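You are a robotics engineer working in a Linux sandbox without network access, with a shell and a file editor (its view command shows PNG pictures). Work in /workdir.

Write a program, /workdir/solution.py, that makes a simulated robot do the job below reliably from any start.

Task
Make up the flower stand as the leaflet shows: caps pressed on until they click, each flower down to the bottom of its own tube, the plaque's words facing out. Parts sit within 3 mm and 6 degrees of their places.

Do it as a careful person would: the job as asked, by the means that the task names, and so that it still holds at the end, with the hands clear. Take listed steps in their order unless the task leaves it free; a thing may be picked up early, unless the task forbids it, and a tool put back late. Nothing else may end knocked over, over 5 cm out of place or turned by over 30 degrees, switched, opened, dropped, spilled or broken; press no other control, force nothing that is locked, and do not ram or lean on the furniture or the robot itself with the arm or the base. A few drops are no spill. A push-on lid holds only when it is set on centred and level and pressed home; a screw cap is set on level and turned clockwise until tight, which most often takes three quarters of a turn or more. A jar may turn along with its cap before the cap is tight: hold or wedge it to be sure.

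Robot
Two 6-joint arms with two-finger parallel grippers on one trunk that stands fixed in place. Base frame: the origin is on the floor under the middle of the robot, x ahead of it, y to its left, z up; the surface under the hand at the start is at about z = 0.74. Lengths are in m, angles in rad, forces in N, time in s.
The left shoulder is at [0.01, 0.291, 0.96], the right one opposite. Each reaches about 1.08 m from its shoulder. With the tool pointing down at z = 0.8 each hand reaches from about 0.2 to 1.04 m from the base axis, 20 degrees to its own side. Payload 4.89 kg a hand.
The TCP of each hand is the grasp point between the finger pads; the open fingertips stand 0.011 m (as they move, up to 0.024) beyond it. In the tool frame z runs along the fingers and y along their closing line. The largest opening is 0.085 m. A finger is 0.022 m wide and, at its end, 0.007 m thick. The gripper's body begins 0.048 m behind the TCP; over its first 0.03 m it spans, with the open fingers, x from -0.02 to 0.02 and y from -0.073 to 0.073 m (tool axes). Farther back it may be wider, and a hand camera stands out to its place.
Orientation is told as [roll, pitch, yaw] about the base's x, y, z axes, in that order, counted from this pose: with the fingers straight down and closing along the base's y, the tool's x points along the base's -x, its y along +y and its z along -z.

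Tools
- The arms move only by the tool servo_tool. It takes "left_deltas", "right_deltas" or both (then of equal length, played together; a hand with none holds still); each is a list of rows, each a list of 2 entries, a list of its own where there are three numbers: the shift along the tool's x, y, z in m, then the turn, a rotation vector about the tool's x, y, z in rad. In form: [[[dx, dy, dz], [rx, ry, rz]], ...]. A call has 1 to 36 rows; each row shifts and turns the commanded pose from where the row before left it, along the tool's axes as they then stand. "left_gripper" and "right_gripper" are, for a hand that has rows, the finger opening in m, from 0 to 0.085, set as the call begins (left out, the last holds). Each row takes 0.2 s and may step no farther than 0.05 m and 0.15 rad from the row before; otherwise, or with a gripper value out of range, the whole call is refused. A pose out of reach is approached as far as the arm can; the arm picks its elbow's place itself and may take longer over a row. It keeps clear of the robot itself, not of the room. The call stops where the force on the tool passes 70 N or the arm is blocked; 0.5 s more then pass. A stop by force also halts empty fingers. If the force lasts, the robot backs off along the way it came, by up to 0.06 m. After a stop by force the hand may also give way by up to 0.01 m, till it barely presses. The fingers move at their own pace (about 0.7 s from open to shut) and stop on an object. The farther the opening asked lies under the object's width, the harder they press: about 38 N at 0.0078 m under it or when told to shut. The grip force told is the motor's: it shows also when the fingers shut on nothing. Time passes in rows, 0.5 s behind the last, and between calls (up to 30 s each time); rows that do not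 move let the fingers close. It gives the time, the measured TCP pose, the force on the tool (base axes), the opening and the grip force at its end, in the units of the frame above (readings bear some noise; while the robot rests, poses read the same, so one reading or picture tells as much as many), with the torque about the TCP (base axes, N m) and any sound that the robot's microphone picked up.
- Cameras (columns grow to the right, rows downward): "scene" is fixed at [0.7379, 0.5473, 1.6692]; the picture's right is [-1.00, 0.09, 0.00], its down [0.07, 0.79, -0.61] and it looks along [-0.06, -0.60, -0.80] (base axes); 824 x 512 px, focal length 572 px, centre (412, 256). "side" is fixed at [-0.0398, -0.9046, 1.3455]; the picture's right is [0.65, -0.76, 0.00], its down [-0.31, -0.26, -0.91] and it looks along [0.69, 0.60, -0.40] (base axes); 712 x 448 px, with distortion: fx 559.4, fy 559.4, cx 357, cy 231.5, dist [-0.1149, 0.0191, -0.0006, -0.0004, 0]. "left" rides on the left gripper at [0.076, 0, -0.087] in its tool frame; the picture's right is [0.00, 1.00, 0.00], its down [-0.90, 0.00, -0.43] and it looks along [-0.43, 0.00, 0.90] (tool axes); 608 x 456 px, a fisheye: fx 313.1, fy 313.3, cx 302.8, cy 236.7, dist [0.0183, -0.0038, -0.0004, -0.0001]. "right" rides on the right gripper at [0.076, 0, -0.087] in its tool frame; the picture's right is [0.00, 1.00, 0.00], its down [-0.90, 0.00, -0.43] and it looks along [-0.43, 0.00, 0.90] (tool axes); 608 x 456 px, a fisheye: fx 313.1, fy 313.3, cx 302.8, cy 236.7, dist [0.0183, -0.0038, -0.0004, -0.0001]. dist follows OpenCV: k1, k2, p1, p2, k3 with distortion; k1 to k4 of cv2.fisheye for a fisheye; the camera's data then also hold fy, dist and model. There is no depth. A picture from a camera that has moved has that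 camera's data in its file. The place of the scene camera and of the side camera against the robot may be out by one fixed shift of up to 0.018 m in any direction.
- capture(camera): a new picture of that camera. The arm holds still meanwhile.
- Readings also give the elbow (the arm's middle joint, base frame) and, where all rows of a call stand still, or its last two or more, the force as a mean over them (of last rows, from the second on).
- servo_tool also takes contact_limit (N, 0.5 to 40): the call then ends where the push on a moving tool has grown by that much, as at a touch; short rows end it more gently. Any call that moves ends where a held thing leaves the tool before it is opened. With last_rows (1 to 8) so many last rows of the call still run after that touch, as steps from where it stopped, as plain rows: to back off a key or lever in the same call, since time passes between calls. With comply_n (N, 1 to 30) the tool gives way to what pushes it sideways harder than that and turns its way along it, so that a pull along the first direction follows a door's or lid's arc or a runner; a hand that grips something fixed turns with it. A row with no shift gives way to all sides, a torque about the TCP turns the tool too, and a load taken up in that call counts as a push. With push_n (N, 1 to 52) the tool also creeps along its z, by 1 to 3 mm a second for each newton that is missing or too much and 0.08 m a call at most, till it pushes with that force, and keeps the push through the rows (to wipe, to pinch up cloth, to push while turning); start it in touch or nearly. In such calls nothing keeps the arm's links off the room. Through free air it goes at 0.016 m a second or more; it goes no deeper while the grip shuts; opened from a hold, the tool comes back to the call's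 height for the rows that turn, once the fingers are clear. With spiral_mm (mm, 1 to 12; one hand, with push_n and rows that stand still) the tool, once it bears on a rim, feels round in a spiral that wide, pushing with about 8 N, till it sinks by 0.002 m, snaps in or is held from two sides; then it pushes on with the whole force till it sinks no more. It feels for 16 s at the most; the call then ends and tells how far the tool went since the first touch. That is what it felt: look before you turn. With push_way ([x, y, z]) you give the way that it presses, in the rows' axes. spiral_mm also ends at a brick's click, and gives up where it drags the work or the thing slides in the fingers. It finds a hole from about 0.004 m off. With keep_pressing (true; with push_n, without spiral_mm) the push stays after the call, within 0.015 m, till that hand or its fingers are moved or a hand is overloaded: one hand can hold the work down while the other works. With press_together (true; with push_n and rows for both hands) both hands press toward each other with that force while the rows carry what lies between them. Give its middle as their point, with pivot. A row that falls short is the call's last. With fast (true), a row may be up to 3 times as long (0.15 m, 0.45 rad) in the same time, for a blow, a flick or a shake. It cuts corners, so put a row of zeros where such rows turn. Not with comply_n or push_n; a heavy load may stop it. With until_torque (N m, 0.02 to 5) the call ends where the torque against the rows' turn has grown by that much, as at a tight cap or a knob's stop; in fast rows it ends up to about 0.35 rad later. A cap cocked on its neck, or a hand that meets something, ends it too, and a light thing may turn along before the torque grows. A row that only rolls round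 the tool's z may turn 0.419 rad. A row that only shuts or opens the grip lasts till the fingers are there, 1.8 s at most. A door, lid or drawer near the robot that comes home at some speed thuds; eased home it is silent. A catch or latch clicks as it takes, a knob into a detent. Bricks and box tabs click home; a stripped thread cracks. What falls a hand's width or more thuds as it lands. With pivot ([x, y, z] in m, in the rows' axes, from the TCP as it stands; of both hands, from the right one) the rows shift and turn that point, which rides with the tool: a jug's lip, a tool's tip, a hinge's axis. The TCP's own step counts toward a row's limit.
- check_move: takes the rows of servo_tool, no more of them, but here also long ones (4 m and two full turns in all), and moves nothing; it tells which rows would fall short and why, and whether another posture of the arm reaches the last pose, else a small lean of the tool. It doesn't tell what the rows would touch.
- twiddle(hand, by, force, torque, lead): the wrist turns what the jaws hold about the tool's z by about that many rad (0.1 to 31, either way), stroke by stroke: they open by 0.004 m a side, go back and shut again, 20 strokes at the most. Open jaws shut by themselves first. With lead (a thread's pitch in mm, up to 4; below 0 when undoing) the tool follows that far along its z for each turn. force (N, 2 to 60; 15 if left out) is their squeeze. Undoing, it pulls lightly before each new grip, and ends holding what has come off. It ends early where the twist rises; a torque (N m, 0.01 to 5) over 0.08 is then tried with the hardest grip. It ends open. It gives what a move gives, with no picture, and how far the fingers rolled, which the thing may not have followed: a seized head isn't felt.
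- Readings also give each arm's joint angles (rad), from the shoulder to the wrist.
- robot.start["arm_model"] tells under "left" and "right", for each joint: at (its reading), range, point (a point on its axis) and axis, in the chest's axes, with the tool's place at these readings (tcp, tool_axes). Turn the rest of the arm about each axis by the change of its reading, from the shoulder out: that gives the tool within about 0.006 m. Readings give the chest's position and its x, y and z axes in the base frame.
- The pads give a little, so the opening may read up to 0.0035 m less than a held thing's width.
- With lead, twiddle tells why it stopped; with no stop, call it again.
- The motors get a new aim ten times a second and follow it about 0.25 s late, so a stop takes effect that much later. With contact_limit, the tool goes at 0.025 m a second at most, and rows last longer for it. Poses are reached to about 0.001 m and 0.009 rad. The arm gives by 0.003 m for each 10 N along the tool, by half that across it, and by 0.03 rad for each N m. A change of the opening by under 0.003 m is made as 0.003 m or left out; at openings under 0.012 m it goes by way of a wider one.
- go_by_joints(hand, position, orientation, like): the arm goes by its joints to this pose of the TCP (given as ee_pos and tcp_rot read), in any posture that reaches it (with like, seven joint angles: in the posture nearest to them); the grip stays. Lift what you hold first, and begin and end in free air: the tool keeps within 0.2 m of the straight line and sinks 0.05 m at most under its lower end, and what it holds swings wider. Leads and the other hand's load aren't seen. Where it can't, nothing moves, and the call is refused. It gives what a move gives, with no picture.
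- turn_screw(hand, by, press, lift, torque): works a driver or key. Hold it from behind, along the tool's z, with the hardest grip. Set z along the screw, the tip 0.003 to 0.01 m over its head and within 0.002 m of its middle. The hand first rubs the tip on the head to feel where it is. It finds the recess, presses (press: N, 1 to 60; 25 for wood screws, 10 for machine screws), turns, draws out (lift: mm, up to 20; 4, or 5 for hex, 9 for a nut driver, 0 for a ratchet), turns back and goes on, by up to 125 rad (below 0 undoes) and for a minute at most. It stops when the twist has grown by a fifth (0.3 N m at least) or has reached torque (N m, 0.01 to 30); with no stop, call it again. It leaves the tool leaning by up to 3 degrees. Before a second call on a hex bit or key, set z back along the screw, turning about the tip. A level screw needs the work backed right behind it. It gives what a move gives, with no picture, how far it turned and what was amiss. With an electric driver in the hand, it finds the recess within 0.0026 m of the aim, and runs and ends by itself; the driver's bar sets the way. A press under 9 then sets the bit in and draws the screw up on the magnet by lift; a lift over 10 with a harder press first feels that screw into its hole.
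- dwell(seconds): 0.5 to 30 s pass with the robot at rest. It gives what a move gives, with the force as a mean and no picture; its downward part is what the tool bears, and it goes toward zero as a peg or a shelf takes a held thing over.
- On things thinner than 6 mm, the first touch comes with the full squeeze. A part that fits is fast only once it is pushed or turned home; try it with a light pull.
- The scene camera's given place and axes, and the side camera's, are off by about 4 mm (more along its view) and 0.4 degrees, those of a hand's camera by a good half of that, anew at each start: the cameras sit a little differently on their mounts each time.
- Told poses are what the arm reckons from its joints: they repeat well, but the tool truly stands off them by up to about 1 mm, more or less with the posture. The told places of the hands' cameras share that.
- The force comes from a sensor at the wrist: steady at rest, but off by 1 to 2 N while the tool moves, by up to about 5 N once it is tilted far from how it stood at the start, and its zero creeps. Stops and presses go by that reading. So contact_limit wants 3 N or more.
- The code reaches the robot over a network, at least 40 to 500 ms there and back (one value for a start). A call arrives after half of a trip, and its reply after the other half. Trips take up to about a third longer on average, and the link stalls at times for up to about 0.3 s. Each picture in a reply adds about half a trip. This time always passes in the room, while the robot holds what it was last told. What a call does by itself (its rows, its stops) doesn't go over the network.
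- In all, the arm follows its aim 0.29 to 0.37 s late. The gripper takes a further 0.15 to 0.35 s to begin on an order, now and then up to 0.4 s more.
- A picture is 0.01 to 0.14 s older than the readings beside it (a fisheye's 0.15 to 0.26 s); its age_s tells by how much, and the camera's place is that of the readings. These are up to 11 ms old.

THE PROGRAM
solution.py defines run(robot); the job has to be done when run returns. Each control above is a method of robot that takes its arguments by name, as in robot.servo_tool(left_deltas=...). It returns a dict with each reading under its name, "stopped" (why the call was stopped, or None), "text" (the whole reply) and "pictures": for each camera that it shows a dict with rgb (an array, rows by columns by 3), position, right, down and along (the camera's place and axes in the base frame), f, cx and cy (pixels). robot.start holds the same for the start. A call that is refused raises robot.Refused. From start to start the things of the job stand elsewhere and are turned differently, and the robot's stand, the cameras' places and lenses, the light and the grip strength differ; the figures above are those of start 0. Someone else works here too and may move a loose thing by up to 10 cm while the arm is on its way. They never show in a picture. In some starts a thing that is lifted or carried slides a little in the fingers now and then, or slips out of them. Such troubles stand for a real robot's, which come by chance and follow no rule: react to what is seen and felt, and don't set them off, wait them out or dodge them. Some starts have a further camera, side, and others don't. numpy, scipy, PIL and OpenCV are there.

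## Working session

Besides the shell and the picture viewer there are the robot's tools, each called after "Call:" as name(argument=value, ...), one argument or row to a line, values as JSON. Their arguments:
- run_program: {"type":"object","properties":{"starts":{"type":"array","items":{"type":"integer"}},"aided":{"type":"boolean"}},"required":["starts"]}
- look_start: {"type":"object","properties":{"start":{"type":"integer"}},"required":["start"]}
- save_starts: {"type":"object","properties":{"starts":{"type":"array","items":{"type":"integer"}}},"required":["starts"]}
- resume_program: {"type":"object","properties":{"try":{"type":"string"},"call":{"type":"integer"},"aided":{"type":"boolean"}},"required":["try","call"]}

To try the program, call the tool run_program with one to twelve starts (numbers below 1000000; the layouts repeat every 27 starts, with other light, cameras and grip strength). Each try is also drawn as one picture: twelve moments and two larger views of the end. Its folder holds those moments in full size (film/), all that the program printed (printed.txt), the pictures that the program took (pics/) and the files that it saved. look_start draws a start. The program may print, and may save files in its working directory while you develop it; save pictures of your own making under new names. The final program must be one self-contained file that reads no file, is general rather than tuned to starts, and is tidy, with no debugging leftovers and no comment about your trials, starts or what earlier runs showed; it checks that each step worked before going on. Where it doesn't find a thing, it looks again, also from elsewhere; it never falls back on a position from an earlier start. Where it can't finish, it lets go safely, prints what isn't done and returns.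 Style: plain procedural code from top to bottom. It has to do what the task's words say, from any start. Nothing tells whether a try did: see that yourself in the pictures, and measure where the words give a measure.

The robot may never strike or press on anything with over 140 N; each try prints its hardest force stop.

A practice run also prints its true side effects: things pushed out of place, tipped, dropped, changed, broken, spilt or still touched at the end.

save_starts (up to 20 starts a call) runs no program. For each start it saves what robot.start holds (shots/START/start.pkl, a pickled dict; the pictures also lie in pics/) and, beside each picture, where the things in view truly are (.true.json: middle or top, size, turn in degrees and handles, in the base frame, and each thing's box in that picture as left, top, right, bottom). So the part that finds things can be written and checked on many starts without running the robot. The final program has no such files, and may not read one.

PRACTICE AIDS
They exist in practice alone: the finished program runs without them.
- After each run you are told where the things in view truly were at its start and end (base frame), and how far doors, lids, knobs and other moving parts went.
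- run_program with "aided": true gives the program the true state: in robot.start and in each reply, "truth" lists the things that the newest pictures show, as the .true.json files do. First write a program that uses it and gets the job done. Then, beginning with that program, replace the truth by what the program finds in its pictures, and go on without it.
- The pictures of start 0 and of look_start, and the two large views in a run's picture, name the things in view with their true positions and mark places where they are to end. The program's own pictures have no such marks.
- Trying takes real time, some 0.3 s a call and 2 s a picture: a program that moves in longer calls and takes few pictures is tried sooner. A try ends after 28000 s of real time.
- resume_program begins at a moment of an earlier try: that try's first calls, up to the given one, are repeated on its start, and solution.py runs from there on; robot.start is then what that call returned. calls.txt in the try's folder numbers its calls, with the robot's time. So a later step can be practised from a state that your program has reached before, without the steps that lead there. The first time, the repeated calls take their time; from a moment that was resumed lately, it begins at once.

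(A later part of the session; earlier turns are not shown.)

```bash
cd /workdir; cat src/a_geometry.py src/b_models.py src/c_camera.py
```

```text
"""Makes up the flower stand: posts, plaque, top rail, tubes, caps and flowers."""
import itertools
import math

import cv2
import numpy as np
from scipy import ndimage
from scipy.spatial import cKDTree
from scipy.spatial.transform import Rotation

HANDS = ('left', 'right')
OTHER = {'left': 'right', 'right': 'left'}
SIDE = {'left': 1.0, 'right': -1.0}
TABLE = 0.74
WIDE = 0.085
EX, EY, UP = np.eye(3)
DOWNWARD = np.diag([-1.0, 1.0, -1.0, 1.0])
S = {}


class Trouble(Exception):
    """A step did not work; it may be tried again."""


# ------------------------------------------------------------------ geometry

def shift(x=0.0, y=0.0, z=0.0):
    T = np.eye(4)
    T[:3, 3] = x, y, z
    return T


def turn(x=0.0, y=0.0, z=0.0):
    T = np.eye(4)
    T[:3, :3] = cv2.Rodrigues(np.array([x, y, z], float))[0]
    return T


def small(v):
    return shift(*v[:3]) @ turn(*v[3:])


def inv(T):
    out = np.eye(4)
    out[:3, :3] = T[:3, :3].T
    out[:3, 3] = -T[:3, :3].T @ T[:3, 3]
    return out


def apply(T, points):
    return np.asarray(points) @ T[:3, :3].T + T[:3, 3]


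def rotvec(T):
    return Rotation.from_matrix(T[:3, :3]).as_rotvec()


def norm(v):
    return np.linalg.norm(v, axis=-1)


def unit(v):
    v = np.asarray(v, float)
    return v / (norm(v)[..., None] + 1e-12)


def wrap(a):
    return (a + np.pi) % (2 * np.pi) - np.pi


def angle(a, b):
    return math.atan2(norm(np.cross(a, b)), np.dot(a, b))


def swing(a, b):
    """The least turn that brings direction a to direction b."""
    return turn(*unit(np.cross(a, b)) * angle(a, b))


def frame(origin, z, y):
    """The pose at origin with its z along z and its y as near to y as may be."""
    z = unit(z)
    x = np.cross(y, z)
    x = unit(x if norm(x) > 1e-6 else np.cross(np.roll(y, 1), z))
    T = shift(*origin)
    T[:3, :3] = np.column_stack([x, np.cross(z, x), z])
    return T


def placed(T, origin):
    return shift(*(origin - T[:3, 3])) @ T


def at_height(T, z):
    return shift(z=z - T[2, 3]) @ T


def apart(A, B):
    """Distance and angle between two poses."""
    return norm(A[:3, 3] - B[:3, 3]), norm(rotvec(inv(A) @ B))


def tool_pose(p, yaw=0.0, lean=0.0):
    """Tool pose at p. With lean > 0 the fingers point that far towards the heading yaw."""
    return shift(*p) @ turn(z=yaw) @ turn(y=-lean) @ DOWNWARD


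def box(centre, size):
    return np.array([np.subtract(centre, np.divide(size, 2)), np.add(centre, np.divide(size, 2))])


def box_distance(points, boxes):
    """Signed distance from each point to the nearest box."""
    d = np.abs(points[:, None] - boxes.mean(1)) - (boxes[:, 1] - boxes[:, 0]) / 2
    return (norm(np.maximum(d, 0)) + np.minimum(d.max(2), 0)).min(1)


def box_points(boxes, pitch, skin=True):
    """A lattice of points on the boxes' surfaces, or throughout them."""
    out = []
    for low, high in boxes:
        axes = [np.linspace(a, b, math.ceil((b - a) / pitch) + 1) for a, b in zip(low, high)]
        p = np.stack(np.meshgrid(*axes), -1).reshape(-1, 3)
        out.append(p[((p == low) | (p == high)).any(1)] if skin else p)
    return np.vstack(out)


def first_hit(eye, points, solids):
    """At what share of the way from the eye to each point the first solid is met. A solid is a pose with its boxes."""
    out = np.ones(len(points))
    for T, boxes in solids:
        start = apply(inv(T), eye)
        way = apply(inv(T), points) - start
        t = (boxes - start)[None] / (way[:, None, None] + 1e-12)
        enter, leave = t.min(2).max(2), t.max(2).min(2)
        out = np.minimum(out, np.where((enter < leave) & (leave > 0), enter, 1).min(1))
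    return out


def hidden(eye, points, solids):
    return first_hit(eye, points, solids) < 1


# ------------------------------------------------------------------ the robot's shape

def fingertip(opening):
    """How far the fingertips stand beyond the TCP."""
    return math.sqrt(0.0575 ** 2 - (opening / 2 - 0.0055) ** 2) - 0.033


def hand_boxes(opening):
    """Boxes round the fingers, the gripper's body and its camera, in the tool frame."""
    h, t = opening / 2, fingertip(opening)
    finger = np.array([[(-0.011, h, t - 0.012), (0.011, h + 0.009, t)],
                       [(-0.011, h, t - 0.038), (0.011, h + 0.016, t - 0.012)],
                       [(-0.0135, h + 0.002, t - 0.05), (0.0135, h + 0.031, t - 0.036)],
                       [(-0.0195, h / 2, t - 0.072), (0.0195, h / 2 + 0.048, t - 0.048)]])
    body = np.array([[(-0.02, -0.07, -0.11), (0.02, 0.07, -0.05)],
                     [(-0.038, -0.04, -0.16), (0.038, 0.04, -0.075)],
                     [(0.04, -0.025, -0.13), (0.108, 0.025, -0.072)]])
    return np.vstack([finger, np.sort(finger * (1, -1, 1), axis=1), body])


def arm_solution(hand, T):
    """Joint angles, spare reach and the corners of the arm's links at a tool pose."""
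    side, z = SIDE[hand], T[:3, 2]
    root = np.array([0.06, 0.42 * side, 0.96])
    w = T[:3, 3] - 0.242 * z - root
    heading = math.atan2(w[1], w[0]) + side * math.asin(0.134 / max(math.hypot(w[0], w[1]), 0.14))
    u = np.array([math.cos(heading), math.sin(heading), 0.0])
    n = np.array([-u[1], u[0], 0.0])
    a = unit([-z[2] * n[1], z[2] * n[0], z[0] * n[1] - z[1] * n[0]])
    wrist = w - 0.1 * a
    r, h = wrist @ u, wrist[2]
    elbow = math.acos(min(1.0, max(-1.0, (r * r + h * h - 0.425 ** 2 - 0.392 ** 2) / (2 * 0.425 * 0.392))))
    shoulder = math.atan2(r, h) - math.atan2(0.392 * math.sin(elbow), 0.425 + 0.392 * math.cos(elbow))
    pitch = shoulder + elbow + math.atan2(a[2], a @ u)
    bend = math.acos(min(1.0, max(-1.0, side * (z @ n))))
    roll = math.atan2(a @ T[:3, 1], -a @ T[:3, 0])
    middle = 0.425 * (math.sin(shoulder) * u + math.cos(shoulder) * UP)
    links = root + np.array([w + 0.09 * z, w, wrist, r * u + h * UP, middle, middle - 0.134 * side * n, -0.134 * side * n])
    return np.array([heading, shoulder, elbow, pitch, bend, roll]), 0.817 - math.hypot(r, h), links


def ease(hand, T):
    """How well the arm reaches a pose: 1 for easily, 0 or less for not at all."""
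    (heading, _, elbow, pitch, bend, roll), spare, links = arm_solution(hand, T)
    off_trunk = math.hypot(max(abs(links[5, 0]) - 0.2, 0.0), max(SIDE[hand] * links[5, 1], 0.0))
    return min(1.0, (spare - 0.012) / 0.06, (2.6 - elbow) / 0.3, (pitch + 1.0) / 0.3, (bend - 0.56) / 0.15, (2.79 - bend) / 0.3,
               (2.95 - abs(roll)) / 0.2, (SIDE[hand] * heading + 1.25) / 0.2, (off_trunk - 0.11) / 0.03)


def arm_points(hand, T):
    """Points along the middle of the arm's links, from the wrist to the shoulder."""
    links = arm_solution(hand, T)[2]
    return np.vstack([np.linspace(a, b, n) for a, b, n in zip(links, links[1:], (3, 4, 4, 10, 3, 8))])


# ------------------------------------------------------------------ the parts' shapes
# A row of edges holds a point, the edge's direction and the normals of the two faces that meet there.

def line_edges(a, b, n1, n2, pitch):
    count = max(2, round(norm(b - a) / pitch))
    share = np.linspace(0.0, 1.0, count) * 0.9 + 0.05 if count > 4 else np.linspace(0.25, 0.75, count)
    return np.hstack([a + share[:, None] * (b - a), np.tile(np.r_[unit(b - a), n1, n2], (count, 1))])


def box_edges(corners, pitch=0.004):
    centre, half, out = corners.mean(0), np.diag(corners[1] - corners[0]) / 2, []
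    for k, s, t in itertools.product(range(3), (-1, 1), (-1, 1)):
        a, b = s * half[k - 1], t * half[k - 2]
        out.append(line_edges(centre + a + b - half[k], centre + a + b + half[k], unit(a), unit(b), pitch))
    return np.vstack(out)


def rim_edges(centre, radius, facing, outward, count=24):
    a = (np.arange(count) + 0.5) * 2 * np.pi / count
    radial = np.stack([np.cos(a), np.sin(a), 0 * a], 1)
    return np.hstack([centre + radius * radial, np.cross(UP, radial), np.tile(facing * UP, (count, 1)), outward * radial])


def slot_edges(centre, size, facing):
    half, out = np.diag([size[0], size[1], 0.0]) / 2, []
    for k, s in itertools.product((0, 1), (-1, 1)):
        middle = centre + s * half[k]
        out.append(line_edges(middle - half[1 - k], middle + half[1 - k], facing * UP, -s * unit(half[k]), 0.004))
    return np.vstack(out)


def hole_edges(y, z, facing):
    """The row of four round holes between two mortises that base and rail share."""
    return np.vstack([rim_edges((x, y, z), 0.0135, facing, -1) for x in SOCKETS]
                     + [slot_edges((x, y, z), (0.0112, 0.0312), facing) for x in MORTISES])


def shape(colour, boxes, edges=(), holes=(), barrel=None, flips=()):
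    """A part's model. A barrel is (radius, low end, high end) round z; flips are the turns that leave it alike."""
    boxes = np.array(boxes)
    edges = np.vstack([np.zeros((0, 12)), *edges] + ([] if barrel else [box_edges(b) for b in boxes]))
    holes = np.vstack([np.zeros((0, 12)), *holes])
    skin = box_points(boxes, 0.012 if colour == 'paper' else 0.005)
    alike = [np.eye(4)] + [turn(*np.pi * axis) for axis in flips]
    if barrel:
        skin[:, :2] *= 1.12 * np.abs(skin[:, :2]).max(1, keepdims=True) / (norm(skin[:, :2])[:, None] + 1e-9)
        alike = [turn(z=a) for a in np.arange(24) * np.pi / 12]
    return dict(colour=colour, boxes=boxes, edges=edges, holes=holes, barrel=barrel, skin=skin, alike=alike)


def flower_shape(stem, neck, length, width):
    """Stem, calyx and head. The origin is the stem's tip; z runs up the stem."""
    boxes = [box((0, 0, (low + high) / 2), (size, size, high - low))
             for low, high, size in ((0, stem, 0.005), (stem, neck, 0.011), (neck, length, 0.9 * width))]
    return shape('stem', boxes, [rim_edges((0, 0, 0), 0.0027, -1, 1, 8)], barrel=(0.0027, 0.0, stem))


SOCKETS = (-0.093, -0.031, 0.031, 0.093)
MORTISES = (-0.137, 0.137)
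ROW, SLOT = 0.008, -0.030
FLOWERS = {'rose': (0.136, 0.148, 0.184, 0.045), 'daisy': (0.175, 0.183, 0.196, 0.052),
           'gerbera': (0.142, 0.148, 0.159, 0.055), 'carnation': (0.163, 0.18, 0.219, 0.051)}
SHAPES = {
    'base': shape('slate', [box((0, 0, -0.012), (0.32, 0.084, 0.024))],
                  holes=[hole_edges(ROW, 0, 1), slot_edges((0, SLOT, 0), (0.0712, 0.0042), 1)]),
    'rail': shape('walnut', [box((0, 0, 0), (0.31, 0.048, 0.012))],
                  holes=[hole_edges(0, 0.006, 1), hole_edges(0, -0.006, -1)], flips=(EX, EY, UP)),
    'post': shape('walnut', [box((0, 0, 0), (0.018, 0.048, 0.0514)), box((0, 0, 0), (0.01, 0.03, 0.0794))], flips=(EX, EY, UP)),
    'plaque': shape('warm', [box((0, 0, 0), (0.07, 0.003, 0.052))]),
    'holder': shape('warm', [box((0, 0, 0), (0.07, 0.003, 0.052)), box((0, 0, -0.022), (0.1, 0.04, 0.02))]),
    'block': shape('warm', [box((0, 0, -0.022), (0.1, 0.04, 0.02))]),
    'leaflet': shape('paper', [box((0, 0.002, 0), (0.42, 0.004, 0.314))]),
    'backdrop': shape('paper', [box((0, 0.15, 0.08), (0.254, 0.08, 0.16)), box((0, 0.238, 0.25), (1.7, 0.001, 0.5))]),
    'tube': shape('glass', [box((0, 0, 0), (0.022, 0.022, 0.115))], [rim_edges((0, 0, 0.0575), 0.0125, 1, 1)],
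                  barrel=(0.0125, -0.045, 0.0575)),
    'tint': shape('glass', [box((0, 0, 0), (0.022, 0.022, 0.115))],
                  [rim_edges((0, 0, 0.0575), 0.0125, 1, 1), rim_edges((0, 0, -0.058), 0.0105, -1, 1, 16)], barrel=(0.0106, -0.055, 0.052)),
    'cap': shape('rubber', [box((0, 0, 0), (0.028, 0.028, 0.014))],
                 [rim_edges((0, 0, z), 0.0155, np.sign(z), 1, 36) for z in (-0.007, 0.007)],
                 [rim_edges((0, 0, 0.007), 0.006, 1, -1, 12)], barrel=(0.0155, -0.007, 0.007)),
    **{name: flower_shape(*sizes) for name, sizes in FLOWERS.items()}}

PARTS = ('rail', 'post', 'plaque', 'tube', 'cap', *FLOWERS)

# The slots in the order of work: the part, where its origin ends in the base's frame, and how far it goes in.
HOLE_DEPTH, TUBE_TOP, FLOWER_DEPTH = 0.016, 0.099, 0.1155
SLOTS = ([('post', (x, ROW, 0.0257), 0.0148) for x in MORTISES]
         + [('plaque', (0, SLOT, 0.026 - HOLE_DEPTH), HOLE_DEPTH), ('rail', (0, ROW, 0.0574), 0.0148)]
         + [('tube', (x, ROW, TUBE_TOP - 0.0575), 0.0634 + HOLE_DEPTH) for x in SOCKETS]
         + [('cap', (x, ROW, TUBE_TOP - 0.002), 0.009) for x in SOCKETS]
         + sorted([(name, (x, ROW, TUBE_TOP + 0.005 - FLOWER_DEPTH), FLOWER_DEPTH) for name, x in zip(FLOWERS, SOCKETS)],
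                  key=lambda entry: FLOWERS[entry[0]][2]))

# The room that the stand takes up, in the base's frame.
ENVELOPE = np.array([box((0, ROW, 0.1), (0.32, 0.05, 0.2)), box((0, SLOT, 0.05), (0.08, 0.02, 0.1))])

# Shut jaws would crush a stem. These openings, 5 mm or more apart, are reached exactly and keep the squeeze light.
STEM_GRIP = (0.010, 0.0047)


# ------------------------------------------------------------------ pictures

MOUNT = frame((0.0757, 0, -0.0875), (-0.43, 0, 0.9028), -EX)

# Colours by their difference from the table's: hue in degrees, strength, and the log of brightness.
COLOURS = {'table': ((-181, 181), (0.0, 0.06), (-1.2, 9)),
           'paper': ((-155, -100), (0.045, 0.115), (-0.05, 9)),
           'slate': ((-150, -108), (0.145, 0.28), (-2.5, 0.2)),
           'grey': ((-165, -95), (0.0, 0.28), (-1.2, 9)),
           'walnut': ((-20, 54), (0.07, 0.55), (-2.2, -0.2)),
           'warm': ((35, 80), (0.06, 0.55), (-0.9, 9)),
           'glass': ((72, 165), (0.06, 0.33), (-0.7, 0.3)),
           'rubber': ((145, 170), (0.55, 9), (-2.2, 9)),
           'stem': ((104, 134), (0.17, 0.9), (-1.6, 0.1)),
           'rose': ((30, 62), (0.55, 9), (-2.2, 9)),
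           'daisy': ((-64, -40), (0.18, 0.58), (-2.2, 9)),
           'gerbera': ((-34, 2), (0.25, 9), (-2.2, 9)),
           'carnation': ((84, 103), (0.35, 9), (-2.2, 9)),
           'usable': ((-181, 181), (0.0, 99), (-99, 99))}
BIT = {name: 1 << k for k, name in enumerate(COLOURS)}


def camera_pose(view):
    return view['tool'] @ S['mount'][view['hand']] @ MOUNT


def project(view, points):
    """Pixels of base-frame points in a fisheye view."""
    x, y, z = np.moveaxis(apply(inv(camera_pose(view)).astype(points.dtype), points), -1, 0)
    f, fy, cx, cy, k = view['lens']
    r = np.sqrt(x * x + y * y) + 1e-9
    t = np.arctan2(r, z)
    q = np.minimum(t * t, 2.5)
    s = t * (1 + q * (k[0] + q * (k[1] + q * (k[2] + q * k[3])))) / r
    return np.stack([cx + f * x * s, cy + fy * y * s], -1)


def sample(image, uv, smooth=True):
    """The image's values at pixels; zero outside."""
    flat = uv.reshape(-1, 2).astype(np.float32)
    grid = np.pad(flat, ((0, 512 - len(flat) % 512), (0, 0))).reshape(-1, 512, 2)
    out = cv2.remap(image, grid, None, cv2.INTER_LINEAR if smooth else cv2.INTER_NEAREST)
    return out.reshape((-1,) + image.shape[2:])[:len(flat)].reshape(uv.shape[:-1] + image.shape[2:])


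def light_at(view, uv):
    """The light at pixels, as a share of the table's."""
    return sample(view['light'], uv) * np.float32(1 / 2000)


def shows(view, colour, points):
    return sample(view['colours'], project(view, points), False) & BIT[colour] > 0


def coarse_rays(view):
    """The directions of every fourth pixel in the base frame, and their angles off the camera's axis."""
    f, fy, cx, cy, k = view['lens']
    rows, columns = view['rgb'].shape[:2]
    x, y = np.meshgrid((np.arange(1.5, columns, 4) - cx) / f, (np.arange(1.5, rows, 4) - cy) / fy)
    r = t = np.hypot(x, y) + 1e-9
    for _ in range(4):
        t = r / np.polyval([*k[::-1], 1], t * t)
    return np.stack([x / r * np.sin(t), y / r * np.sin(t), np.cos(t)], -1) @ camera_pose(view)[:3, :3].T, t


def table_colour(view, logs, on_table):
    """The log colour of the table in this view: the commonest colour there, near what it was before."""
    values = logs[on_table]
    tint = values[:, [0, 2]] - values[:, [1]]
    known = S['tints'][view['hand']]
    centre = np.median(known, 0) if known else np.median(values, 0)
    for radius in (0.04, 0.025):
        near = norm(tint - (centre[[0, 2]] - centre[1])) < radius
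        if near.sum() < 300:
            return centre
        centre = np.median(values[near], 0)
    known.append(centre)
    return centre


def make_view(hand, picture, tool, solids):
    """A picture with its pose and each pixel's colours. The solids are the robot's parts that may hide things."""
    rgb = np.asarray(picture['rgb'])
    view = dict(hand=hand, tool=tool, rgb=rgb,
                lens=(picture['f'], picture['fy'], picture['cx'], picture['cy'], [float(k) for k in picture['dist']]))
    rays, off_axis = coarse_rays(view)
    eye = camera_pose(view)[:3, 3]
    covered = hidden(eye, eye + rays.reshape(-1, 3), solids).reshape(off_axis.shape)
    free = cv2.erode(np.uint8(~covered & (off_axis < 1.08)), np.ones((3, 3))) > 0
    logs = np.log(cv2.GaussianBlur(rgb.astype(np.float32), (0, 0), 0.7) + 2)
    floor = eye + rays * ((TABLE - eye[2]) / np.minimum(rays[..., 2:], -1e-3))
    on_table = free & (np.abs(floor[..., 0] - 0.6) < 0.3) & (np.abs(floor[..., 1]) < 0.6)
    view['table'] = table_colour(view, logs[2::4, 2::4], on_table)
    view['light'] = np.uint16(np.minimum(2000 * (rgb / np.exp(view['table'])) ** 2.2, 65535))
    red, green, blue = np.moveaxis(logs - view['table'].astype(np.float32), -1, 0)
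    measures = np.degrees(np.arctan2(green - blue, red - green)), np.hypot(green - blue, red - green), green
    view['colours'] = np.zeros(rgb.shape[:2], np.uint16)
    for name, bounds in COLOURS.items():
        inside = np.logical_and.reduce([(m >= low) & (m < high) for m, (low, high) in zip(measures, bounds)])
        view['colours'] |= inside * np.uint16(BIT[name])
    view['colours'] *= cv2.resize(np.uint8(free), rgb.shape[1::-1], interpolation=cv2.INTER_NEAREST)
    return view


def colour_mask(view, colour):
    return np.uint8(view['colours'] & BIT[colour] > 0)


# ------------------------------------------------------------------ fitting a shape to pictures

def outline(model, eye, with_holes):
    """The edges that show from an eye point, all in the part's frame, and which of them bound the part."""
    edges, holes = model['edges'], model['holes']
    rows = [edges, holes[(np.sum(holes[:, 6:9] * unit(eye - holes[:, :3]), 1) > 0.2) & with_holes]]
    if model['barrel']:
        radius, low, high = model['barrel']
        towards = unit(eye * (1, 1, 0))
        lean = min(radius / (norm(eye[:2]) + 1e-9), 1.0)
        for s in (-1, 1):
            n = lean * towards + s * math.sqrt(1 - lean * lean) * np.cross(UP, towards)
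            rows.append(line_edges(radius * n + low * UP, radius * n + high * UP, unit(n + towards), unit(n - towards), 0.004))
    rows = np.vstack(rows)
    sight = unit(eye - rows[:, :3])
    first, second = np.sum(rows[:, 6:9] * sight, 1) > 0, np.sum(rows[:, 9:] * sight, 1) > 0
    keep = (first | second) & (norm(np.cross(rows[:, 3:6], sight)) > 0.25)
    if not model['barrel']:
        keep &= ~hidden(eye, rows[:, :3], [(np.eye(4), model['boxes'] + [[2e-4], [-2e-4]])])
    return rows[keep], (first != second)[keep]


def find_edges(view, model, T, reach, by_colour, solids):
    """Looks across each edge of the posed model for the picture's edge.

    Gives rows of: the model's point, the way across, the offset found along it, a pixel's size there (zero if
    no edge was found) and whether the edge bounds the part.
    """
    eye = camera_pose(view)[:3, 3]
    if model is SHAPES['tube'] and abs(unit(eye - T[:3, 3]) @ T[:3, 2]) < 0.7:
        model = SHAPES['tint']
    rows, bounding = outline(model, apply(inv(T), eye), not by_colour)
    points, along, outward = apply(T, rows[:, :3]), rows[:, 3:6] @ T[:3, :3].T, (rows[:, 6:9] + rows[:, 9:]) @ T[:3, :3].T
    uv = project(view, points)
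    keep = (sample(colour_mask(view, 'usable'), uv, False) > 0) & ~hidden(eye, points, solids) & (bounding | (not by_colour))
    keep &= (uv.min(1) > reach + 3) & ((view['rgb'].shape[1::-1] - uv).min(1) > reach + 3)
    tinted = (rows[:, 2] < 0.055) & (model is SHAPES['tint'])
    keep &= bounding | ~tinted
    points, along, outward, uv, bounding, tinted = (a[keep] for a in (points, along, outward, uv, bounding, tinted))
    if not len(points):
        return np.zeros((0, 9))
    across = unit(np.cross(along, points - eye))
    across *= np.where(np.sum(across * outward, 1) < 0, -1, 1)[:, None]
    step = project(view, points + 1e-4 * across) - uv
    pixel = 1e-4 / norm(step)
    s = np.arange(-reach - 2, reach + 2.1, 1 / 3)
    spots = (uv[:, None, None] + s[:, None, None] * unit(step)[:, None, None]
             + np.array([-1.2, 0, 1.2])[:, None] * unit(project(view, points + 1e-4 * along) - uv)[:, None, None])
    if by_colour:
        profile = sample(colour_mask(view, model['colour']) * 255, spots).mean(2) / 255
        slope, least = -3 * ndimage.gaussian_filter1d(profile, 4, axis=1, order=1), 0.15
    else:
        light = light_at(view, spots).mean(2)
        profile = light / (2.2 * (light.mean((1, 2), keepdims=True) + 0.01) ** 0.55)
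        profile = profile @ np.array([[1 / 3, 2, 0], [1 / 3, -2, -2], [1 / 3, 0, 2]])
        slope, least = 3 * norm(ndimage.gaussian_filter1d(profile, 2.5, axis=1, order=1)), 0.018
        green = np.log(light[tinted] + 0.01) @ (-0.5, 1, -0.5)  # from the side, glass shows by its tint alone
        slope[tinted] = -1.5 * ndimage.gaussian_filter1d(green, 3.5, axis=1, order=1)
    left, middle, right, s = slope[:, 4:-6], slope[:, 5:-5], slope[:, 6:-4], s[5:-5]
    peaks = (middle > least) & (middle >= left) & (middle > right) & (middle > 0.3 * middle.max(1, keepdims=True))
    best = np.argmax(peaks * np.sqrt(np.abs(middle)) * np.exp(-(s / reach) ** 2), 1)
    left, middle, right, found = (a[np.arange(len(best)), best] for a in (left, middle, right, peaks))
    offset = s[best] + (left - right) / np.minimum(left - 2 * middle + right, -1e-9) / 6
    return np.column_stack([points, across, offset * found * pixel, pixel * found, bounding])


def lever(T, rows):
    """How the edges move across themselves as the pose T shifts and turns along its own axes."""
    across = rows[:, 3:6] @ T[:3, :3]
    return np.hstack([across, np.cross(apply(inv(T), rows[:, :3]), across)])


def solve(J, rows, drift, sigma, reach):
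    """The step that best explains the edges' offsets, heeding outliers little and the guess by its sigma."""
    found = rows[:, 7] > 0
    J, offsets = J[found] / rows[found, 7:8], rows[found, 6] / rows[found, 7]
    step, sigma = np.zeros(len(sigma)), np.asarray(sigma)
    for scale in np.geomspace(reach, reach / 4, 6):
        weight = 1 / (1 + ((offsets - J @ step) / scale) ** 2) ** 2 / max(1.0, reach / 3) ** 2
        step = np.linalg.solve(J.T @ (J * weight[:, None]) + np.diag(sigma ** -2.0), J.T @ (weight * offsets) - drift / sigma ** 2)
    return step


def fit(kind, guess, views, sigma, rough=(), fine=(3, 2, 1.5), solids=()):
    """Fits a part's pose to the views, first by its colour and then by the pictures' edges.

    Gives the pose and the share of the part's outline that the pictures bear out.
    """
    model, T = SHAPES[kind], guess
    for by_colour, reach in [(True, r) for r in rough] + [(False, r) for r in fine]:
        rows = np.vstack([find_edges(view, model, T, reach, by_colour, solids) for view in views])
        drift = inv(guess) @ T
        T = T @ small(solve(lever(T, rows), rows, np.r_[drift[:3, 3], rotvec(drift)], sigma, reach))
    met = np.abs(rows[:, 6]) < 0.7 * reach * rows[:, 7]
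    support = met[rows[:, 8] > 0].sum() / (rows[:, 8].sum() + 5)
    if kind in ('base', 'rail'):  # only ends and holes tell where a long part is along its length
        crosswise = met[np.abs(rows[:, 3:6] @ T[:3, 0]) > 0.7]
        support = (support + (crosswise.sum() + 5 * support) / (len(crosswise) + 5)) / 2
    return T, support


def calibrate(views, base):
    """Finds how the cameras sit on the hands from views of the base, and the base's pose with it."""
    sigma = np.r_[[0.05, 0.05, 0.0005, 0.001, 0.001, 0.5], np.tile([0.002] * 3 + [0.004] * 3 + [0.001] * 3, 2)]
    total, slack = np.zeros(len(sigma)), {hand: np.zeros(3) for hand in HANDS}
    for reach in (8, 6, 4, 3, 2, 1.5):
        J, found = [], []
        for view in views:
            rows = find_edges(view, SHAPES['base'], shift(*slack[view['hand']]) @ base, reach, False, ())
            first = 6 + 9 * HANDS.index(view['hand'])
            J.append(np.zeros((len(rows), len(sigma))))
            J[-1][:, :6] = lever(base, rows)
            J[-1][:, first:first + 9] = np.hstack([-lever(view['tool'] @ S['mount'][view['hand']] @ MOUNT, rows), rows[:, 3:6]])
            found.append(rows)
        step = solve(np.vstack(J), np.vstack(found), total, sigma, reach)
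        total += step
        base = base @ small(step[:6])
        for hand, change in zip(HANDS, step[6:].reshape(2, 9)):
            S['mount'][hand] = S['mount'][hand] @ MOUNT @ small(change[:6]) @ inv(MOUNT)
            slack[hand] += change[6:]
    return base
```

```bash
cd /workdir; cat src/d_survey.py; 
```

```text
# ------------------------------------------------------------------ what stands where

CELL = 0.005
CORNER = np.array([0.2, -0.85, TABLE + CELL / 2])
CELLS = (210, 330, 42)
VOTED = ('paper', 'slate', 'walnut', 'warm', 'glass', 'rubber', 'stem', *FLOWERS)
LEAFLET_SLOPE = 0.522
LEAST_MERIT = {'base': 0.1, 'leaflet': 0.1, 'tube': 0.15, 'post': 0.3, 'holder': 0.3, **dict.fromkeys(FLOWERS, 0.4)}


def cells_round(centre, radius):
    """A slice of the survey's grid round a place, and the places of its cells."""
    low = np.clip((np.asarray(centre[:2]) - radius - CORNER[:2]) // CELL, 0, np.subtract(CELLS[:2], 1)).astype(int)
    high = np.clip((np.asarray(centre[:2]) + radius - CORNER[:2]) // CELL + 1, low + 1, CELLS[:2]).astype(int)
    cut = np.s_[low[0]:high[0], low[1]:high[1], 0:CELLS[2]]
    axes = [np.float32(index * CELL + first) for index, first in zip(np.ogrid[cut], CORNER)]
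    return cut, np.stack(np.broadcast_arrays(*axes), -1)


def carve(view, radius):
    """Marks the cells that this view shows to be empty: a colour tells how high its thing can be at the most."""
    ceiling = np.full(view['colours'].shape, 255, np.uint8)
    for colour, millimetres in (('warm', 62), ('grey', 0), ('table', 0)):
        ceiling[colour_mask(view, colour) > 0] = millimetres
    ceiling = cv2.dilate(cv2.medianBlur(ceiling, 3), np.ones((5, 5)))
    cut, cells = cells_round(camera_pose(view)[:3, 3], radius)
    uv = project(view, cells)
    S['empty'][cut] |= 255 - sample(255 - ceiling, uv, False) < (cells[..., 2] - TABLE) * 1000
    return cut, cells, uv


def tally(views):
    """For each cell and colour, the percentage of the views that show the colour there. Listed things hide what is behind them."""
    S['empty'], seen = np.zeros(CELLS, bool), np.zeros(CELLS, np.uint8)
    votes = S['votes'] = {colour: np.zeros(CELLS, np.uint8) for colour in VOTED}
    for view in views:
        cut, cells, uv = carve(view, 0.45)
        eye, rays = camera_pose(view)[:3, 3], coarse_rays(view)[0]
        depth = first_hit(eye, eye + rays.reshape(-1, 3), solids_of(S['things'])).reshape(rays.shape[:2]).astype(np.float32)
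        thick = cv2.dilate(colour_mask(view, 'stem'), np.ones((3, 3))) * np.uint16(BIT['stem'])
        colours = sample(view['colours'] | thick, uv, False)
        colours *= norm(cells - eye.astype(np.float32)) < sample(depth, (uv - 1.5) / 4, False) + 0.005
        seen[cut] += colours & BIT['usable'] > 0
        for colour in VOTED:
            votes[colour][cut] += colours & BIT[colour] > 0
    weight, doubt = 100 * np.float32(seen > 1) / (seen + 1), np.where(S['empty'], np.float32(0.3), np.float32(1))
    for colour, count in votes.items():
        count[:] = np.rint(count * weight * (1 if colour in ('paper', 'slate', 'stem') else doubt))
    broad = ndimage.maximum_filter(ndimage.minimum_filter(votes['glass'], 9), 31)  # green furniture is no tube
    votes['glass'] -= np.minimum(votes['glass'], broad)
    S['seen'] = seen


def mean_vote(colour, points, turns, spots):
    """The mean share of the votes at the points, for each of many ways to turn and place them."""
    out = []
    for k in range(0, len(spots), 1000):
        places = (turns[k:k + 1000] @ points.T + (spots[k:k + 1000] - CORNER)[..., None]).swapaxes(0, 1) / CELL
        out.append(ndimage.map_coordinates(S['votes'][colour], places, np.float32, order=1, mode='nearest').mean(1) / 100)
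    return np.concatenate(out)


def forget(kind, T, margin=0.006):
    """Takes a part that is accounted for out of the votes."""
    cut, cells = cells_round(T[:3, 3], 0.26)
    votes = S['votes'][SHAPES[kind]['colour']][cut]
    live = votes > 0
    votes[live] *= box_distance(apply(inv(T), cells[live]), SHAPES[kind]['boxes']) > margin


def pattern(kind):
    """Points of a part where its colour is to be, and where not, with their weights. The first of them mark its bulk."""
    model, dice = SHAPES[kind], np.random.default_rng(0)
    boxes, colour = model['boxes'], model['colour']
    low, high = boxes[:, 0].min(0), boxes[:, 1].max(0)
    if kind in FLOWERS:
        stem = np.linspace(0.004, boxes[1, 1, 2], 30)[:, None] * UP
        aside = stem + 0.014 * np.tile([EX, EY, -EX, -EY, unit(EX + EY)], (6, 1))
        bloom = boxes[2].mean(0) + dice.uniform(-0.3, 0.3, (20, 3)) * (boxes[2, 1] - boxes[2, 0])
        return [(kind, bloom, 1.0), ('stem', stem, 1.0), ('stem', aside, -1.0)]
    if kind == 'leaflet':
        (rest, height), = resting_poses(kind)
        foot = dice.uniform((-0.24, -0.1, CELL / 2), (0.24, 0.02, CELL / 2), (400, 3))
        covered = (np.abs(foot[:, 0]) < 0.21) & (foot[:, 1] > -0.07)
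        foot = apply(inv(shift(z=height) @ rest), foot)
        return [(colour, foot[covered], 1.0), (colour, foot[~covered], -1.0)]
    inside = dice.permutation(box_points(boxes, 0.004 if norm(high - low) < 0.2 else 0.008, False))[:90]
    around = dice.uniform(low - 0.014, high + 0.014, (3000, 3))
    return [(colour, inside, 1.0), (colour, around[box_distance(around, boxes) > 0.006][:150], -0.8)]


def resting_poses(kind):
    """The ways in which a part may rest: each a turn, and the heights of its origin over the table."""
    side, edge, level = turn(y=np.pi / 2), turn(x=np.pi / 2), np.eye(4)
    ways = {'base': [(level, 0.024)], 'holder': [(level, 0.032)], 'leaflet': [(turn(x=-LEAFLET_SLOPE), 0.142)],
            'rail': [(level, 0.006), (edge, 0.024)], 'post': [(level, 0.0405), (side, 0.009), (edge, 0.024)],
            'plaque': [(edge, 0.0015)], 'tube': [(level, 0.0655), (level, 0.0575), (side, 0.0125)], 'cap': [(level, 0.007), (side, 0.0155)]}
    return ways.get(kind, [])


def search(kind, rest, height, dice):
    """The pose at which the votes fit a part best, and how well: near one way of resting, or with none anywhere."""
    terms, askew = pattern(kind), rest is None
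    votes, pivot = S['votes'][terms[0][0]], terms[0][1].mean(0)
    if not askew:
        level = int(np.clip((height + rest[2, :3] @ pivot) / CELL, 0, 12))
        votes = votes[:, :, level:level + 1]
    votes = ndimage.uniform_filter(votes, 3, np.float32) if askew else votes
    cells = np.argwhere(votes > max(15, (0.7 if askew else 0.4) * votes.max()))
    if not len(cells):
        return 0.0, None
    count = 20000 if askew else 3000
    spots = cells[dice.integers(len(cells), size=count)] * CELL + CORNER
    if askew:
        turns = Rotation.from_quat(dice.normal(size=(count, 4))).as_matrix()
    else:
        turns = Rotation.from_euler('z', dice.uniform(0, 6.3, count)).as_matrix() @ rest[:3, :3]
        spots[:, 2] = TABLE + height + rest[2, :3] @ pivot
    size = np.ptp(SHAPES[kind]['skin'], axis=0).max()
    for spread in np.geomspace(0.012, 0.0015, 12):
        score = sum(weight * mean_vote(colour, points - pivot, turns, spots) for colour, points, weight in terms)
        order = np.argsort(-score)[:30]
        best = score[order[0]], frame(spots[order[0]], turns[order[0], :, 2], turns[order[0], :, 1]) @ shift(*-pivot)
        order = np.tile(order, 20)
        noise = dice.normal(0, spread, (len(order), 6)) * [1, 1, askew, askew / size, askew / size, 1.5 / size]
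        noise[:30] = 0
        spots, turns = spots[order] + noise[:, :3], Rotation.from_rotvec(noise[:, 3:]).as_matrix() @ turns[order]
    return best


def nearest_views(views, place, count=5):
    """The nearest of the views that show a place."""
    screens = solids_of(loose('leaflet'))
    views = [view for view in views if shows(view, 'usable', place) and not hidden(camera_pose(view)[:3, 3], place[None], screens)]
    return sorted(views, key=lambda view: norm(camera_pose(view)[:3, 3] - place))[:count]


def freedom(kind, distance, turning):
    """How far a fit may move a part. Heavy things stay level, and a round part is not turned about its own axis."""
    if kind in ('base', 'holder'):
        return [distance, distance, 0.0003, 0.0005, 0.0005, turning]
    return [distance] * 3 + [turning, turning, 1e-6 if SHAPES[kind]['barrel'] else turning]


def hole_brightness(base, views):
    """How bright the pictures are where a base at this pose would have its holes."""
    points = apply(base, [(x + dx, ROW + dy, 0) for x in SOCKETS for dx in (-0.004, 0.004) for dy in (0.004, 0.008)])
    return np.mean([light_at(view, project(view, points)).mean() for view in views])


def solids_of(things):
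    return [(thing['T'], SHAPES[thing['kind']]['boxes']) for thing in things if thing['kind'] not in ('tube', 'backdrop')]


def find(kind, views):
    """The likeliest pose of a part that is not yet accounted for, or None."""
    least = LEAST_MERIT.get(kind, 0.2)
    dice, best = np.random.default_rng(0), (least, None)
    anywhere = [] if kind in ('base', 'holder', 'leaflet') else [(None, None)] * 2
    for rest, height in resting_poses(kind) + anywhere:
        if rest is None and best[0] > (1.1 if kind == 'tube' else 2) * least:
            break
        score, T = search(kind, rest, height, dice)
        near = nearest_views(views, apply(T, SHAPES[kind]['boxes'][0].mean(0))) if score > 0.08 else []
        if near:
            if kind == 'base':
                T = min((T, T @ turn(z=np.pi)), key=lambda B: hole_brightness(B, near))
            T, support = fit(kind, T, near, freedom(kind, 0.005, 0.1), (10, 6, 4), (2, 1.5), solids_of(S['things']))
            merit = score * support * (0.85 if rest is None else 1)
            S.setdefault('dbg', []).append((kind, rest is None, round(float(score), 2), round(support, 2), T))
            best = max(best, (merit, T), key=lambda item: item[0])
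    return best[1]


def level_frame(kind, T):
    """The pose, for a round part turned about its own axis so that its y is level."""
    if not SHAPES[kind]['barrel']:
        return T
    return frame(T[:3, 3], T[:3, 2], np.cross(UP, T[:3, 2]) if abs(T[2, 2]) < 0.95 else EY)


def account_for(kind, T, slot=None):
    """Enters a thing in the list; from now on its model stands for it among the obstacles."""
    thing = dict(kind=kind, T=level_frame(kind, T), slot=slot)
    S['things'].append(thing)
    forget(kind, T)
    cut, cells = cells_round(T[:3, 3], 0.26)
    footprint = cKDTree(apply(T, SHAPES[kind]['skin'])[:, :2])
    S['empty'][cut] |= (footprint.query(cells[:, :, 0, :2], distance_upper_bound=0.009)[0] < 1)[..., None]
    return thing


def loose(kind):
    return [thing for thing in S['things'] if thing['kind'] == kind and thing['slot'] is None]


def in_slot(slot):
    return next((thing for thing in S['things'] if thing['slot'] == slot), None)


def base_pose():
    return loose('base')[0]['T']


def seat(slot):
    return base_pose() @ shift(*SLOTS[slot][1])


def drop_from_list(thing):
    S['things'] = [other for other in S['things'] if other is not thing]
```

```bash
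cd /workdir; cat src/e_motion.py
```

```text
# ------------------------------------------------------------------ moving

def reading(hand, name):
    return S['reading'][hand + '_' + name]


def measured(hand):
    T = shift(*reading(hand, 'ee_pos'))
    T[:3, :3] = Rotation.from_euler('xyz', reading(hand, 'tcp_rot')).as_matrix()
    return T @ DOWNWARD


def opening(hand):
    return min(WIDE, max(0.0, reading(hand, 'gripper_width')))


def steps(A, B, step=0.045, turning=0.13):
    D = inv(A) @ B
    move = np.r_[D[:3, 3], rotvec(D)]
    count = max(1, math.ceil(max(norm(move[:3]) / step, norm(move[3:]) / turning) - 1e-6))
    return [A @ small(move * k / count) for k in range(1, count + 1)]


def sweep(hand, A, B):
    """Poses from A to B that turn the wrist the way round that stays within its range."""
    first, last = arm_solution(hand, A)[0][5], arm_solution(hand, B)[0][5]
    distance, lean = norm(B[:3, 3] - A[:3, 3]), rotvec(swing(A[:3, 2], B[:3, 2]))
    count = max(1, math.ceil(max(distance / 0.04, (norm(lean) + abs(last - first) + 2.5 * distance) / 0.14)))
    path = [A]
    for share in np.arange(1, count + 1) / count:
        T = placed(turn(*lean * share) @ A, A[:3, 3] + (B[:3, 3] - A[:3, 3]) * share)
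        T = T @ turn(z=wrap(first + (last - first) * share - arm_solution(hand, T)[0][5]))
        path += steps(path[-1], T, 0.048, 0.145)
    return path[1:]


def row(A, B):
    D = inv(A) @ B
    return [D[:3, 3].tolist(), rotvec(D).tolist()]


def can_follow(hand, path):
    """Whether the robot's own check finds a path within the arm's reach and clear of the robot."""
    poses = [S['aim'][hand]] + path[::-(len(path) // 36 + 1)][::-1]
    try:
        return not path or 'fall short' not in S['robot'].check_move(**{hand + '_deltas': list(map(row, poses, poses[1:]))})['text']
    except S['robot'].Refused:
        return False


def play(paths, grips=None, **options):
    """Moves the hands along their paths. Tells whether a touch that was asked for ended the move."""
    length = max(len(path) for path in paths.values())
    for first in range(0, length, 36):
        call, before = {}, dict(S['aim'])
        for hand, path in paths.items():
            call[hand + '_deltas'] = []
            for k in range(first, min(first + 36, length)):
                goal = path[min(k, len(path) - 1)]
                call[hand + '_deltas'].append(row(S['aim'][hand], goal))
                S['aim'][hand] = goal
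            if grips and hand in grips:
                call[hand + '_gripper'] = float(grips[hand])
        try:
            S['reading'] = S['robot'].servo_tool(**call, **options)
        except S['robot'].Refused as refusal:
            S['aim'] = before
            raise Trouble('a move was refused: %s' % refusal)
        stopped = S['reading']['stopped'] or ''
        S['clicked'] |= any(sound in S['reading']['text'].partition('heard')[2] for sound in ('snap', 'click'))
        if 'as much as was asked' in stopped:
            for hand in paths:
                way = unit(S['aim'][hand][:3, 3] - before[hand][:3, 3])
                S['aim'][hand] = shift(*way * (way @ (measured(hand) - before[hand])[:3, 3])) @ before[hand]
            return True
        if 'spiral_mm' in options and 'left the tool' not in stopped:
            S['aim'].update({hand: measured(hand) if stopped else placed(before[hand], measured(hand)[:3, 3]) for hand in paths})
        elif stopped:
            S['aim'].update({hand: measured(hand) for hand in paths})
            raise Trouble(stopped.split(';')[0])
    return False


def move(hand, path):
    """Follows a path through free air, and makes up for what the hand misses its end by."""
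    goal = path[-1]
    for _ in range(3):
        play({hand: path + [goal]})
        distance, twist = apart(goal, measured(hand))
        if distance < 0.003 and twist < 0.014:
            return
        print('  short', round(distance * 1000, 1), round(twist * 1000), reading(hand, 'force'))
        if norm(reading(hand, 'force')) > 14:
            raise Trouble('the %s hand met something' % hand)
        S['aim'][hand] = measured(hand)
        path = steps(S['aim'][hand], goal, 0.02)
    if distance > 0.02 or twist > 0.1:
        raise Trouble('the %s hand fell short of its aim' % hand)


def straight(hand, T, step=0.045):
    move(hand, steps(S['aim'][hand], T, step))


def feel(hand, way, limit, step=0.004):
    """Moves by the vector way until the push has grown by limit; tells whether it did."""
    return play({hand: steps(S['aim'][hand], shift(*way) @ S['aim'][hand], step)}, contact_limit=limit)


def set_grip(hand, width):
    play({hand: [S['aim'][hand]]}, {hand: width})


def open_wide(hand):
    if not S['held'][hand] and opening(hand) < WIDE - 0.005:
        set_grip(hand, WIDE)


def settle(hand, T, spots, tolerance):
    """Goes to T, and again until the tool's points spots are within tolerance of their places sideways."""
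    path, at_rest = steps(S['aim'][hand], T, 0.02), np.array(reading(hand, 'force'))
    for _ in range(8):
        play({hand: path + [T]})
        if norm(reading(hand, 'force') - at_rest) > 8 or apart(T, measured(hand))[0] > 0.006:
            S['aim'][hand] = measured(hand)
            raise Trouble('the %s hand met something' % hand)
        miss = norm((apply(T, spots) - apply(measured(hand), spots))[..., :2]).max()
        if miss < tolerance:
            return
        D = inv(T) @ measured(hand)
        S['aim'][hand] = T @ small(np.r_[D[:3, 3], rotvec(D)] * (0.25 if miss < 0.0008 else 0.8))
        path = [shift(0.002, 0.002, 0.002) @ T @ turn(0.013, 0.013, 0.013), T]
    if miss > 0.003:
        raise Trouble('the %s hand fell short of its aim' % hand)


# ------------------------------------------------------------------ keeping clear

def gather_obstacles(leave_out=None):
    """Collects points on all that stands on the table."""
    height = np.logical_and.accumulate(~S['empty'] & (S['seen'] > 1), axis=2).sum(2)
    level = np.arange(CELLS[2])
    skin = (level < height[..., None]) & (level >= ndimage.minimum_filter(height, 3)[..., None] - 1)
    points = [np.argwhere(skin) * CELL + CORNER]
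    points += [apply(thing['T'], SHAPES[thing['kind']]['skin']) for thing in S['things'] if thing is not leave_out]
    S['obstacles'] = cKDTree(np.vstack(points))


def solid_gap(T, boxes):
    """The gap between posed boxes and the obstacles, up to 3 cm."""
    low, high = boxes[:, 0].min(0), boxes[:, 1].max(0)
    tree = S['obstacles']
    near = apply(inv(T), tree.data[tree.query_ball_point(apply(T, (low + high) / 2), norm(high - low) / 2 + 0.03)])
    near = near[((near > low - 0.03) & (near < high + 0.03)).all(1)]
    return min(0.03, box_distance(near, boxes).min()) if len(near) else 0.03


def room_to_grip(T):
    """The gap round a hand at T whose fingers open and shut."""
    return min(solid_gap(T, hand_boxes(width)) for width in (0.0, 0.04, WIDE))


def lowest(T, boxes):
    return T[2, 3] + (boxes * T[2, :3]).min(1).sum(1).min()


def robot_solids(hand, T):
    """The hand at a pose, and what it holds."""
    solids = [(T, hand_boxes(opening(hand)))]
    if S['held'][hand]:
        solids.append((T @ S['held'][hand]['in_hand'], SHAPES[S['held'][hand]['kind']]['boxes']))
    return solids


def arm_gap(hand, T):
    """The gap between the arm's links and the table or the things on it."""
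    points = arm_points(hand, T)
    return min(S['obstacles'].query(points, distance_upper_bound=0.12)[0].min(), points[:, 2].min() - TABLE) - 0.075


def rest_pose(hand):
    return tool_pose((0.34, 0.56 * SIDE[hand], 1.1))


def arms_gap(hand, T, there=None):
    """The gap between this arm at T and the other arm, as it stands or as it would with its tool there."""
    other = OTHER[hand]
    there = S['aim'][other] if there is None else there
    mine, theirs = arm_points(hand, T), arm_points(other, there)
    gap = norm(mine[:, None] - theirs).min() - 0.15
    if norm(T[:3, 3] - there[:3, 3]) < 0.55:
        my_solids, their_solids = robot_solids(hand, T), robot_solids(other, there)
        skin = np.vstack([apply(P, box_points(boxes, 0.03)) for P, boxes in their_solids])
        for solids, points, radius in ((my_solids, theirs, 0.07), (their_solids, mine, 0.07), (my_solids, skin, 0.02)):
            gap = min([gap] + [box_distance(apply(inv(P), points), boxes).min() - radius for P, boxes in solids])
    return gap


def room_gap(hand, T):
    """The gap between the arm at T, with its load, and all else but the other arm."""
    return min([arm_gap(hand, T)] + [min(solid_gap(P, boxes), lowest(P, boxes) - TABLE) for P, boxes in robot_solids(hand, T)])


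def raised(hand, T, z):
    """The pose at height z or more, drawn back towards the shoulder as far as the arm's reach needs."""
    T = at_height(T, max(z, T[2, 3]))
    back = unit((np.array([0.06, 0.42 * SIDE[hand], 0.0]) - T[:3, 3]) * (1, 1, 0))
    for _ in range(30):
        if arm_solution(hand, T)[1] > 0.015:
            break
        T = shift(*0.01 * back) @ T
    return T


def ways_out(hand, T):
    """Poses from which the hand may rise: where it is, drawn back along its fingers, or if it is free, moved aside."""
    away = unit((T - S['aim'][OTHER[hand]])[:3, 3] * (1, 1, 0))
    aside = (away + 0.2 * UP, -EX, EY, -EY) if room_gap(hand, T) > 0.001 else ()
    return [T, T @ shift(z=-0.08)] + [shift(*0.1 * way) @ T for way in aside]


def climb_out(hand, T):
    """A path from a cramped pose up to free air, each step of it the best of some that are drawn at random."""
    dice, path = np.random.default_rng(0), [T]
    least, close = min(room_gap(hand, T), 0.004) - 0.001, min(arms_gap(hand, T), 0.0) - 0.006
    while len(path) < 40 and not all(room_gap(hand, P) > 0.014 for P in steps(path[-1], raised(hand, path[-1], 1.08), 0.02)):
        best = (-np.inf, path[-1])
        for _ in range(20):
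            P = shift(*0.008 * unit(dice.normal(size=3))) @ path[-1] @ turn(*dice.normal(0, 0.025, 3))
            gap = room_gap(hand, P) if ease(hand, P) > -0.1 else -1
            merit = 0.5 * P[2, 3] - 0.5 * P[:3, 3] @ T[:3, 2] - 0.3 * P[0, 3] + 2 * min(gap, 0.02)
            if gap >= least and merit > best[0] and arms_gap(hand, P) >= close:
                best = (merit, P)
        path.append(best[1])
    return path


def route(hand, B, lead=()):
    """A clear path to B, or None: along the poses of lead, then up, across and down, no higher than need be."""
    A, margin = lead[-1] if lead else S['aim'][hand], 0.015
    leaving, arriving = (min(room_gap(hand, T), margin) - 0.003 for T in (A, B))
    close = min(arms_gap(hand, A), 0.0) - 0.006
    verdicts = {}

    def leg(P, Q, least):
        key = P.tobytes() + Q.tobytes()
        if key not in verdicts:
            path = sweep(hand, P, Q) if apart(P, Q)[1] > 0.01 else steps(P, Q, 0.03)
            clear = all(ease(hand, T) > -0.1 and room_gap(hand, T) >= least and arms_gap(hand, T) >= close for T in path)
            verdicts[key] = path if clear else None
        return verdicts[key]

    floor = 0.93 if norm((A - B)[:2, 3]) > 0.2 else 0.0
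    heights = max(A[2, 3], B[2, 3], floor) + np.array([0.0, 0.03, 0.06, 0.1, 0.15, 0.2, 0.26])
    heights = [max(min(A[2, 3], B[2, 3]), floor), *heights[heights < 1.26]]
    for detour, start, end, z in itertools.product((0.0, 0.12), ways_out(hand, A), ways_out(hand, B), heights):
        high = [raised(hand, start, z), raised(hand, end, z)]
        if detour:
            high[1:1] = [shift(-detour, detour * SIDE[hand], 0) @ T for T in high]
        corners, path = [A, start, *high, end, B], list(lead)
        for P, Q, least in zip(corners, corners[1:], [leaving] * 2 + [margin - 0.003] * (len(high) - 1) + [arriving] * 2):
            part = leg(P, Q, least) if sum(apart(P, Q)) > 1e-5 else []
            if part is None:
                break
            path += part
        else:
            if can_follow(hand, path):
                return path
    return None


def winding_route(hand, B):
    """A clear path to B, or None, for when one of its ends is cramped."""
    back = climb_out(hand, B)
    path = route(hand, back[-1], climb_out(hand, S['aim'][hand]))
    return None if path is None else path + back[::-1]


def travel(hand, T):
    path = route(hand, T) if arms_gap(hand, T) > 0 else None
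    if path is None:
        park(OTHER[hand])
        path = route(hand, T)
    if path is None:
        path = winding_route(hand, T)
    if path is None:
        raise Trouble('no clear way for the %s hand' % hand)
    move(hand, path or [T])


def park(hand, other_too=True):
    """Takes a hand to its resting place, high on its own side; if need be the other hand goes first."""
    T = rest_pose(hand)
    if apart(S['aim'][hand], T)[0] < 0.01:
        return
    path = route(hand, T)
    if path is None and other_too:
        park(OTHER[hand], False)
        path = route(hand, T)
    if path is None:
        play({hand: climb_out(hand, S['aim'][hand])}, contact_limit=8)
        path = route(hand, T)
    if path is None:
        raise Trouble('no clear way back for the %s hand' % hand)
    move(hand, path)
    open_wide(hand)


# ------------------------------------------------------------------ looking

def look(hand):
    """Takes a picture with a hand's camera."""
    picture = S['robot'].capture(camera=hand)['pictures'][hand]
    tool = frame(picture['position'], picture['along'], picture['down']) @ inv(MOUNT)
    S['offsets'][hand].append(measured(hand)[:3, 3] - tool[:3, 3])
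    tool = shift(*np.mean(S['offsets'][hand], 0)) @ tool
    other = OTHER[hand]
    return make_view(hand, picture, tool, [(tool, hand_boxes(opening(hand))[:-1]), (measured(other), hand_boxes(opening(other)))])


def viewpoint(hand, target, rate, distances, ahead=()):
    """A path to the best tool pose that has the target in the free part of the picture, or None.

    rate(eye) gives an eye point's cost. The poses ahead, which the other hand is to take, are kept clear.
    """
    choices = []
    aside = MOUNT @ turn(x=0.15)
    for distance, rise, bearing in itertools.product(distances, (0.55, 0.75, 0.95, 1.15), np.arange(18) * np.pi / 9):
        sight = -np.array([math.cos(rise) * math.cos(bearing), math.cos(rise) * math.sin(bearing), math.sin(rise)])
        eye = target - distance * sight
        cost = rate(eye)
        for roll in np.arange(8) * np.pi / 4:
            T = frame(eye, sight, UP) @ turn(z=roll) @ inv(aside)
            lean = angle(T[:3, 2], -UP)
            if lean < 1.0:
                choices.append((cost + 0.3 * lean ** 2 + 0.03 * apart(T, S['aim'][hand])[1], T))
    for _, T in sorted(choices, key=lambda choice: choice[0]):
        if ease(hand, T) > 0.3 and all(arms_gap(hand, T, P) > 0.015 for P in (None, *ahead)) and room_gap(hand, T) > 0.018:
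            path = route(hand, T)
            if path is not None:
                return path + [T]
    return None
```

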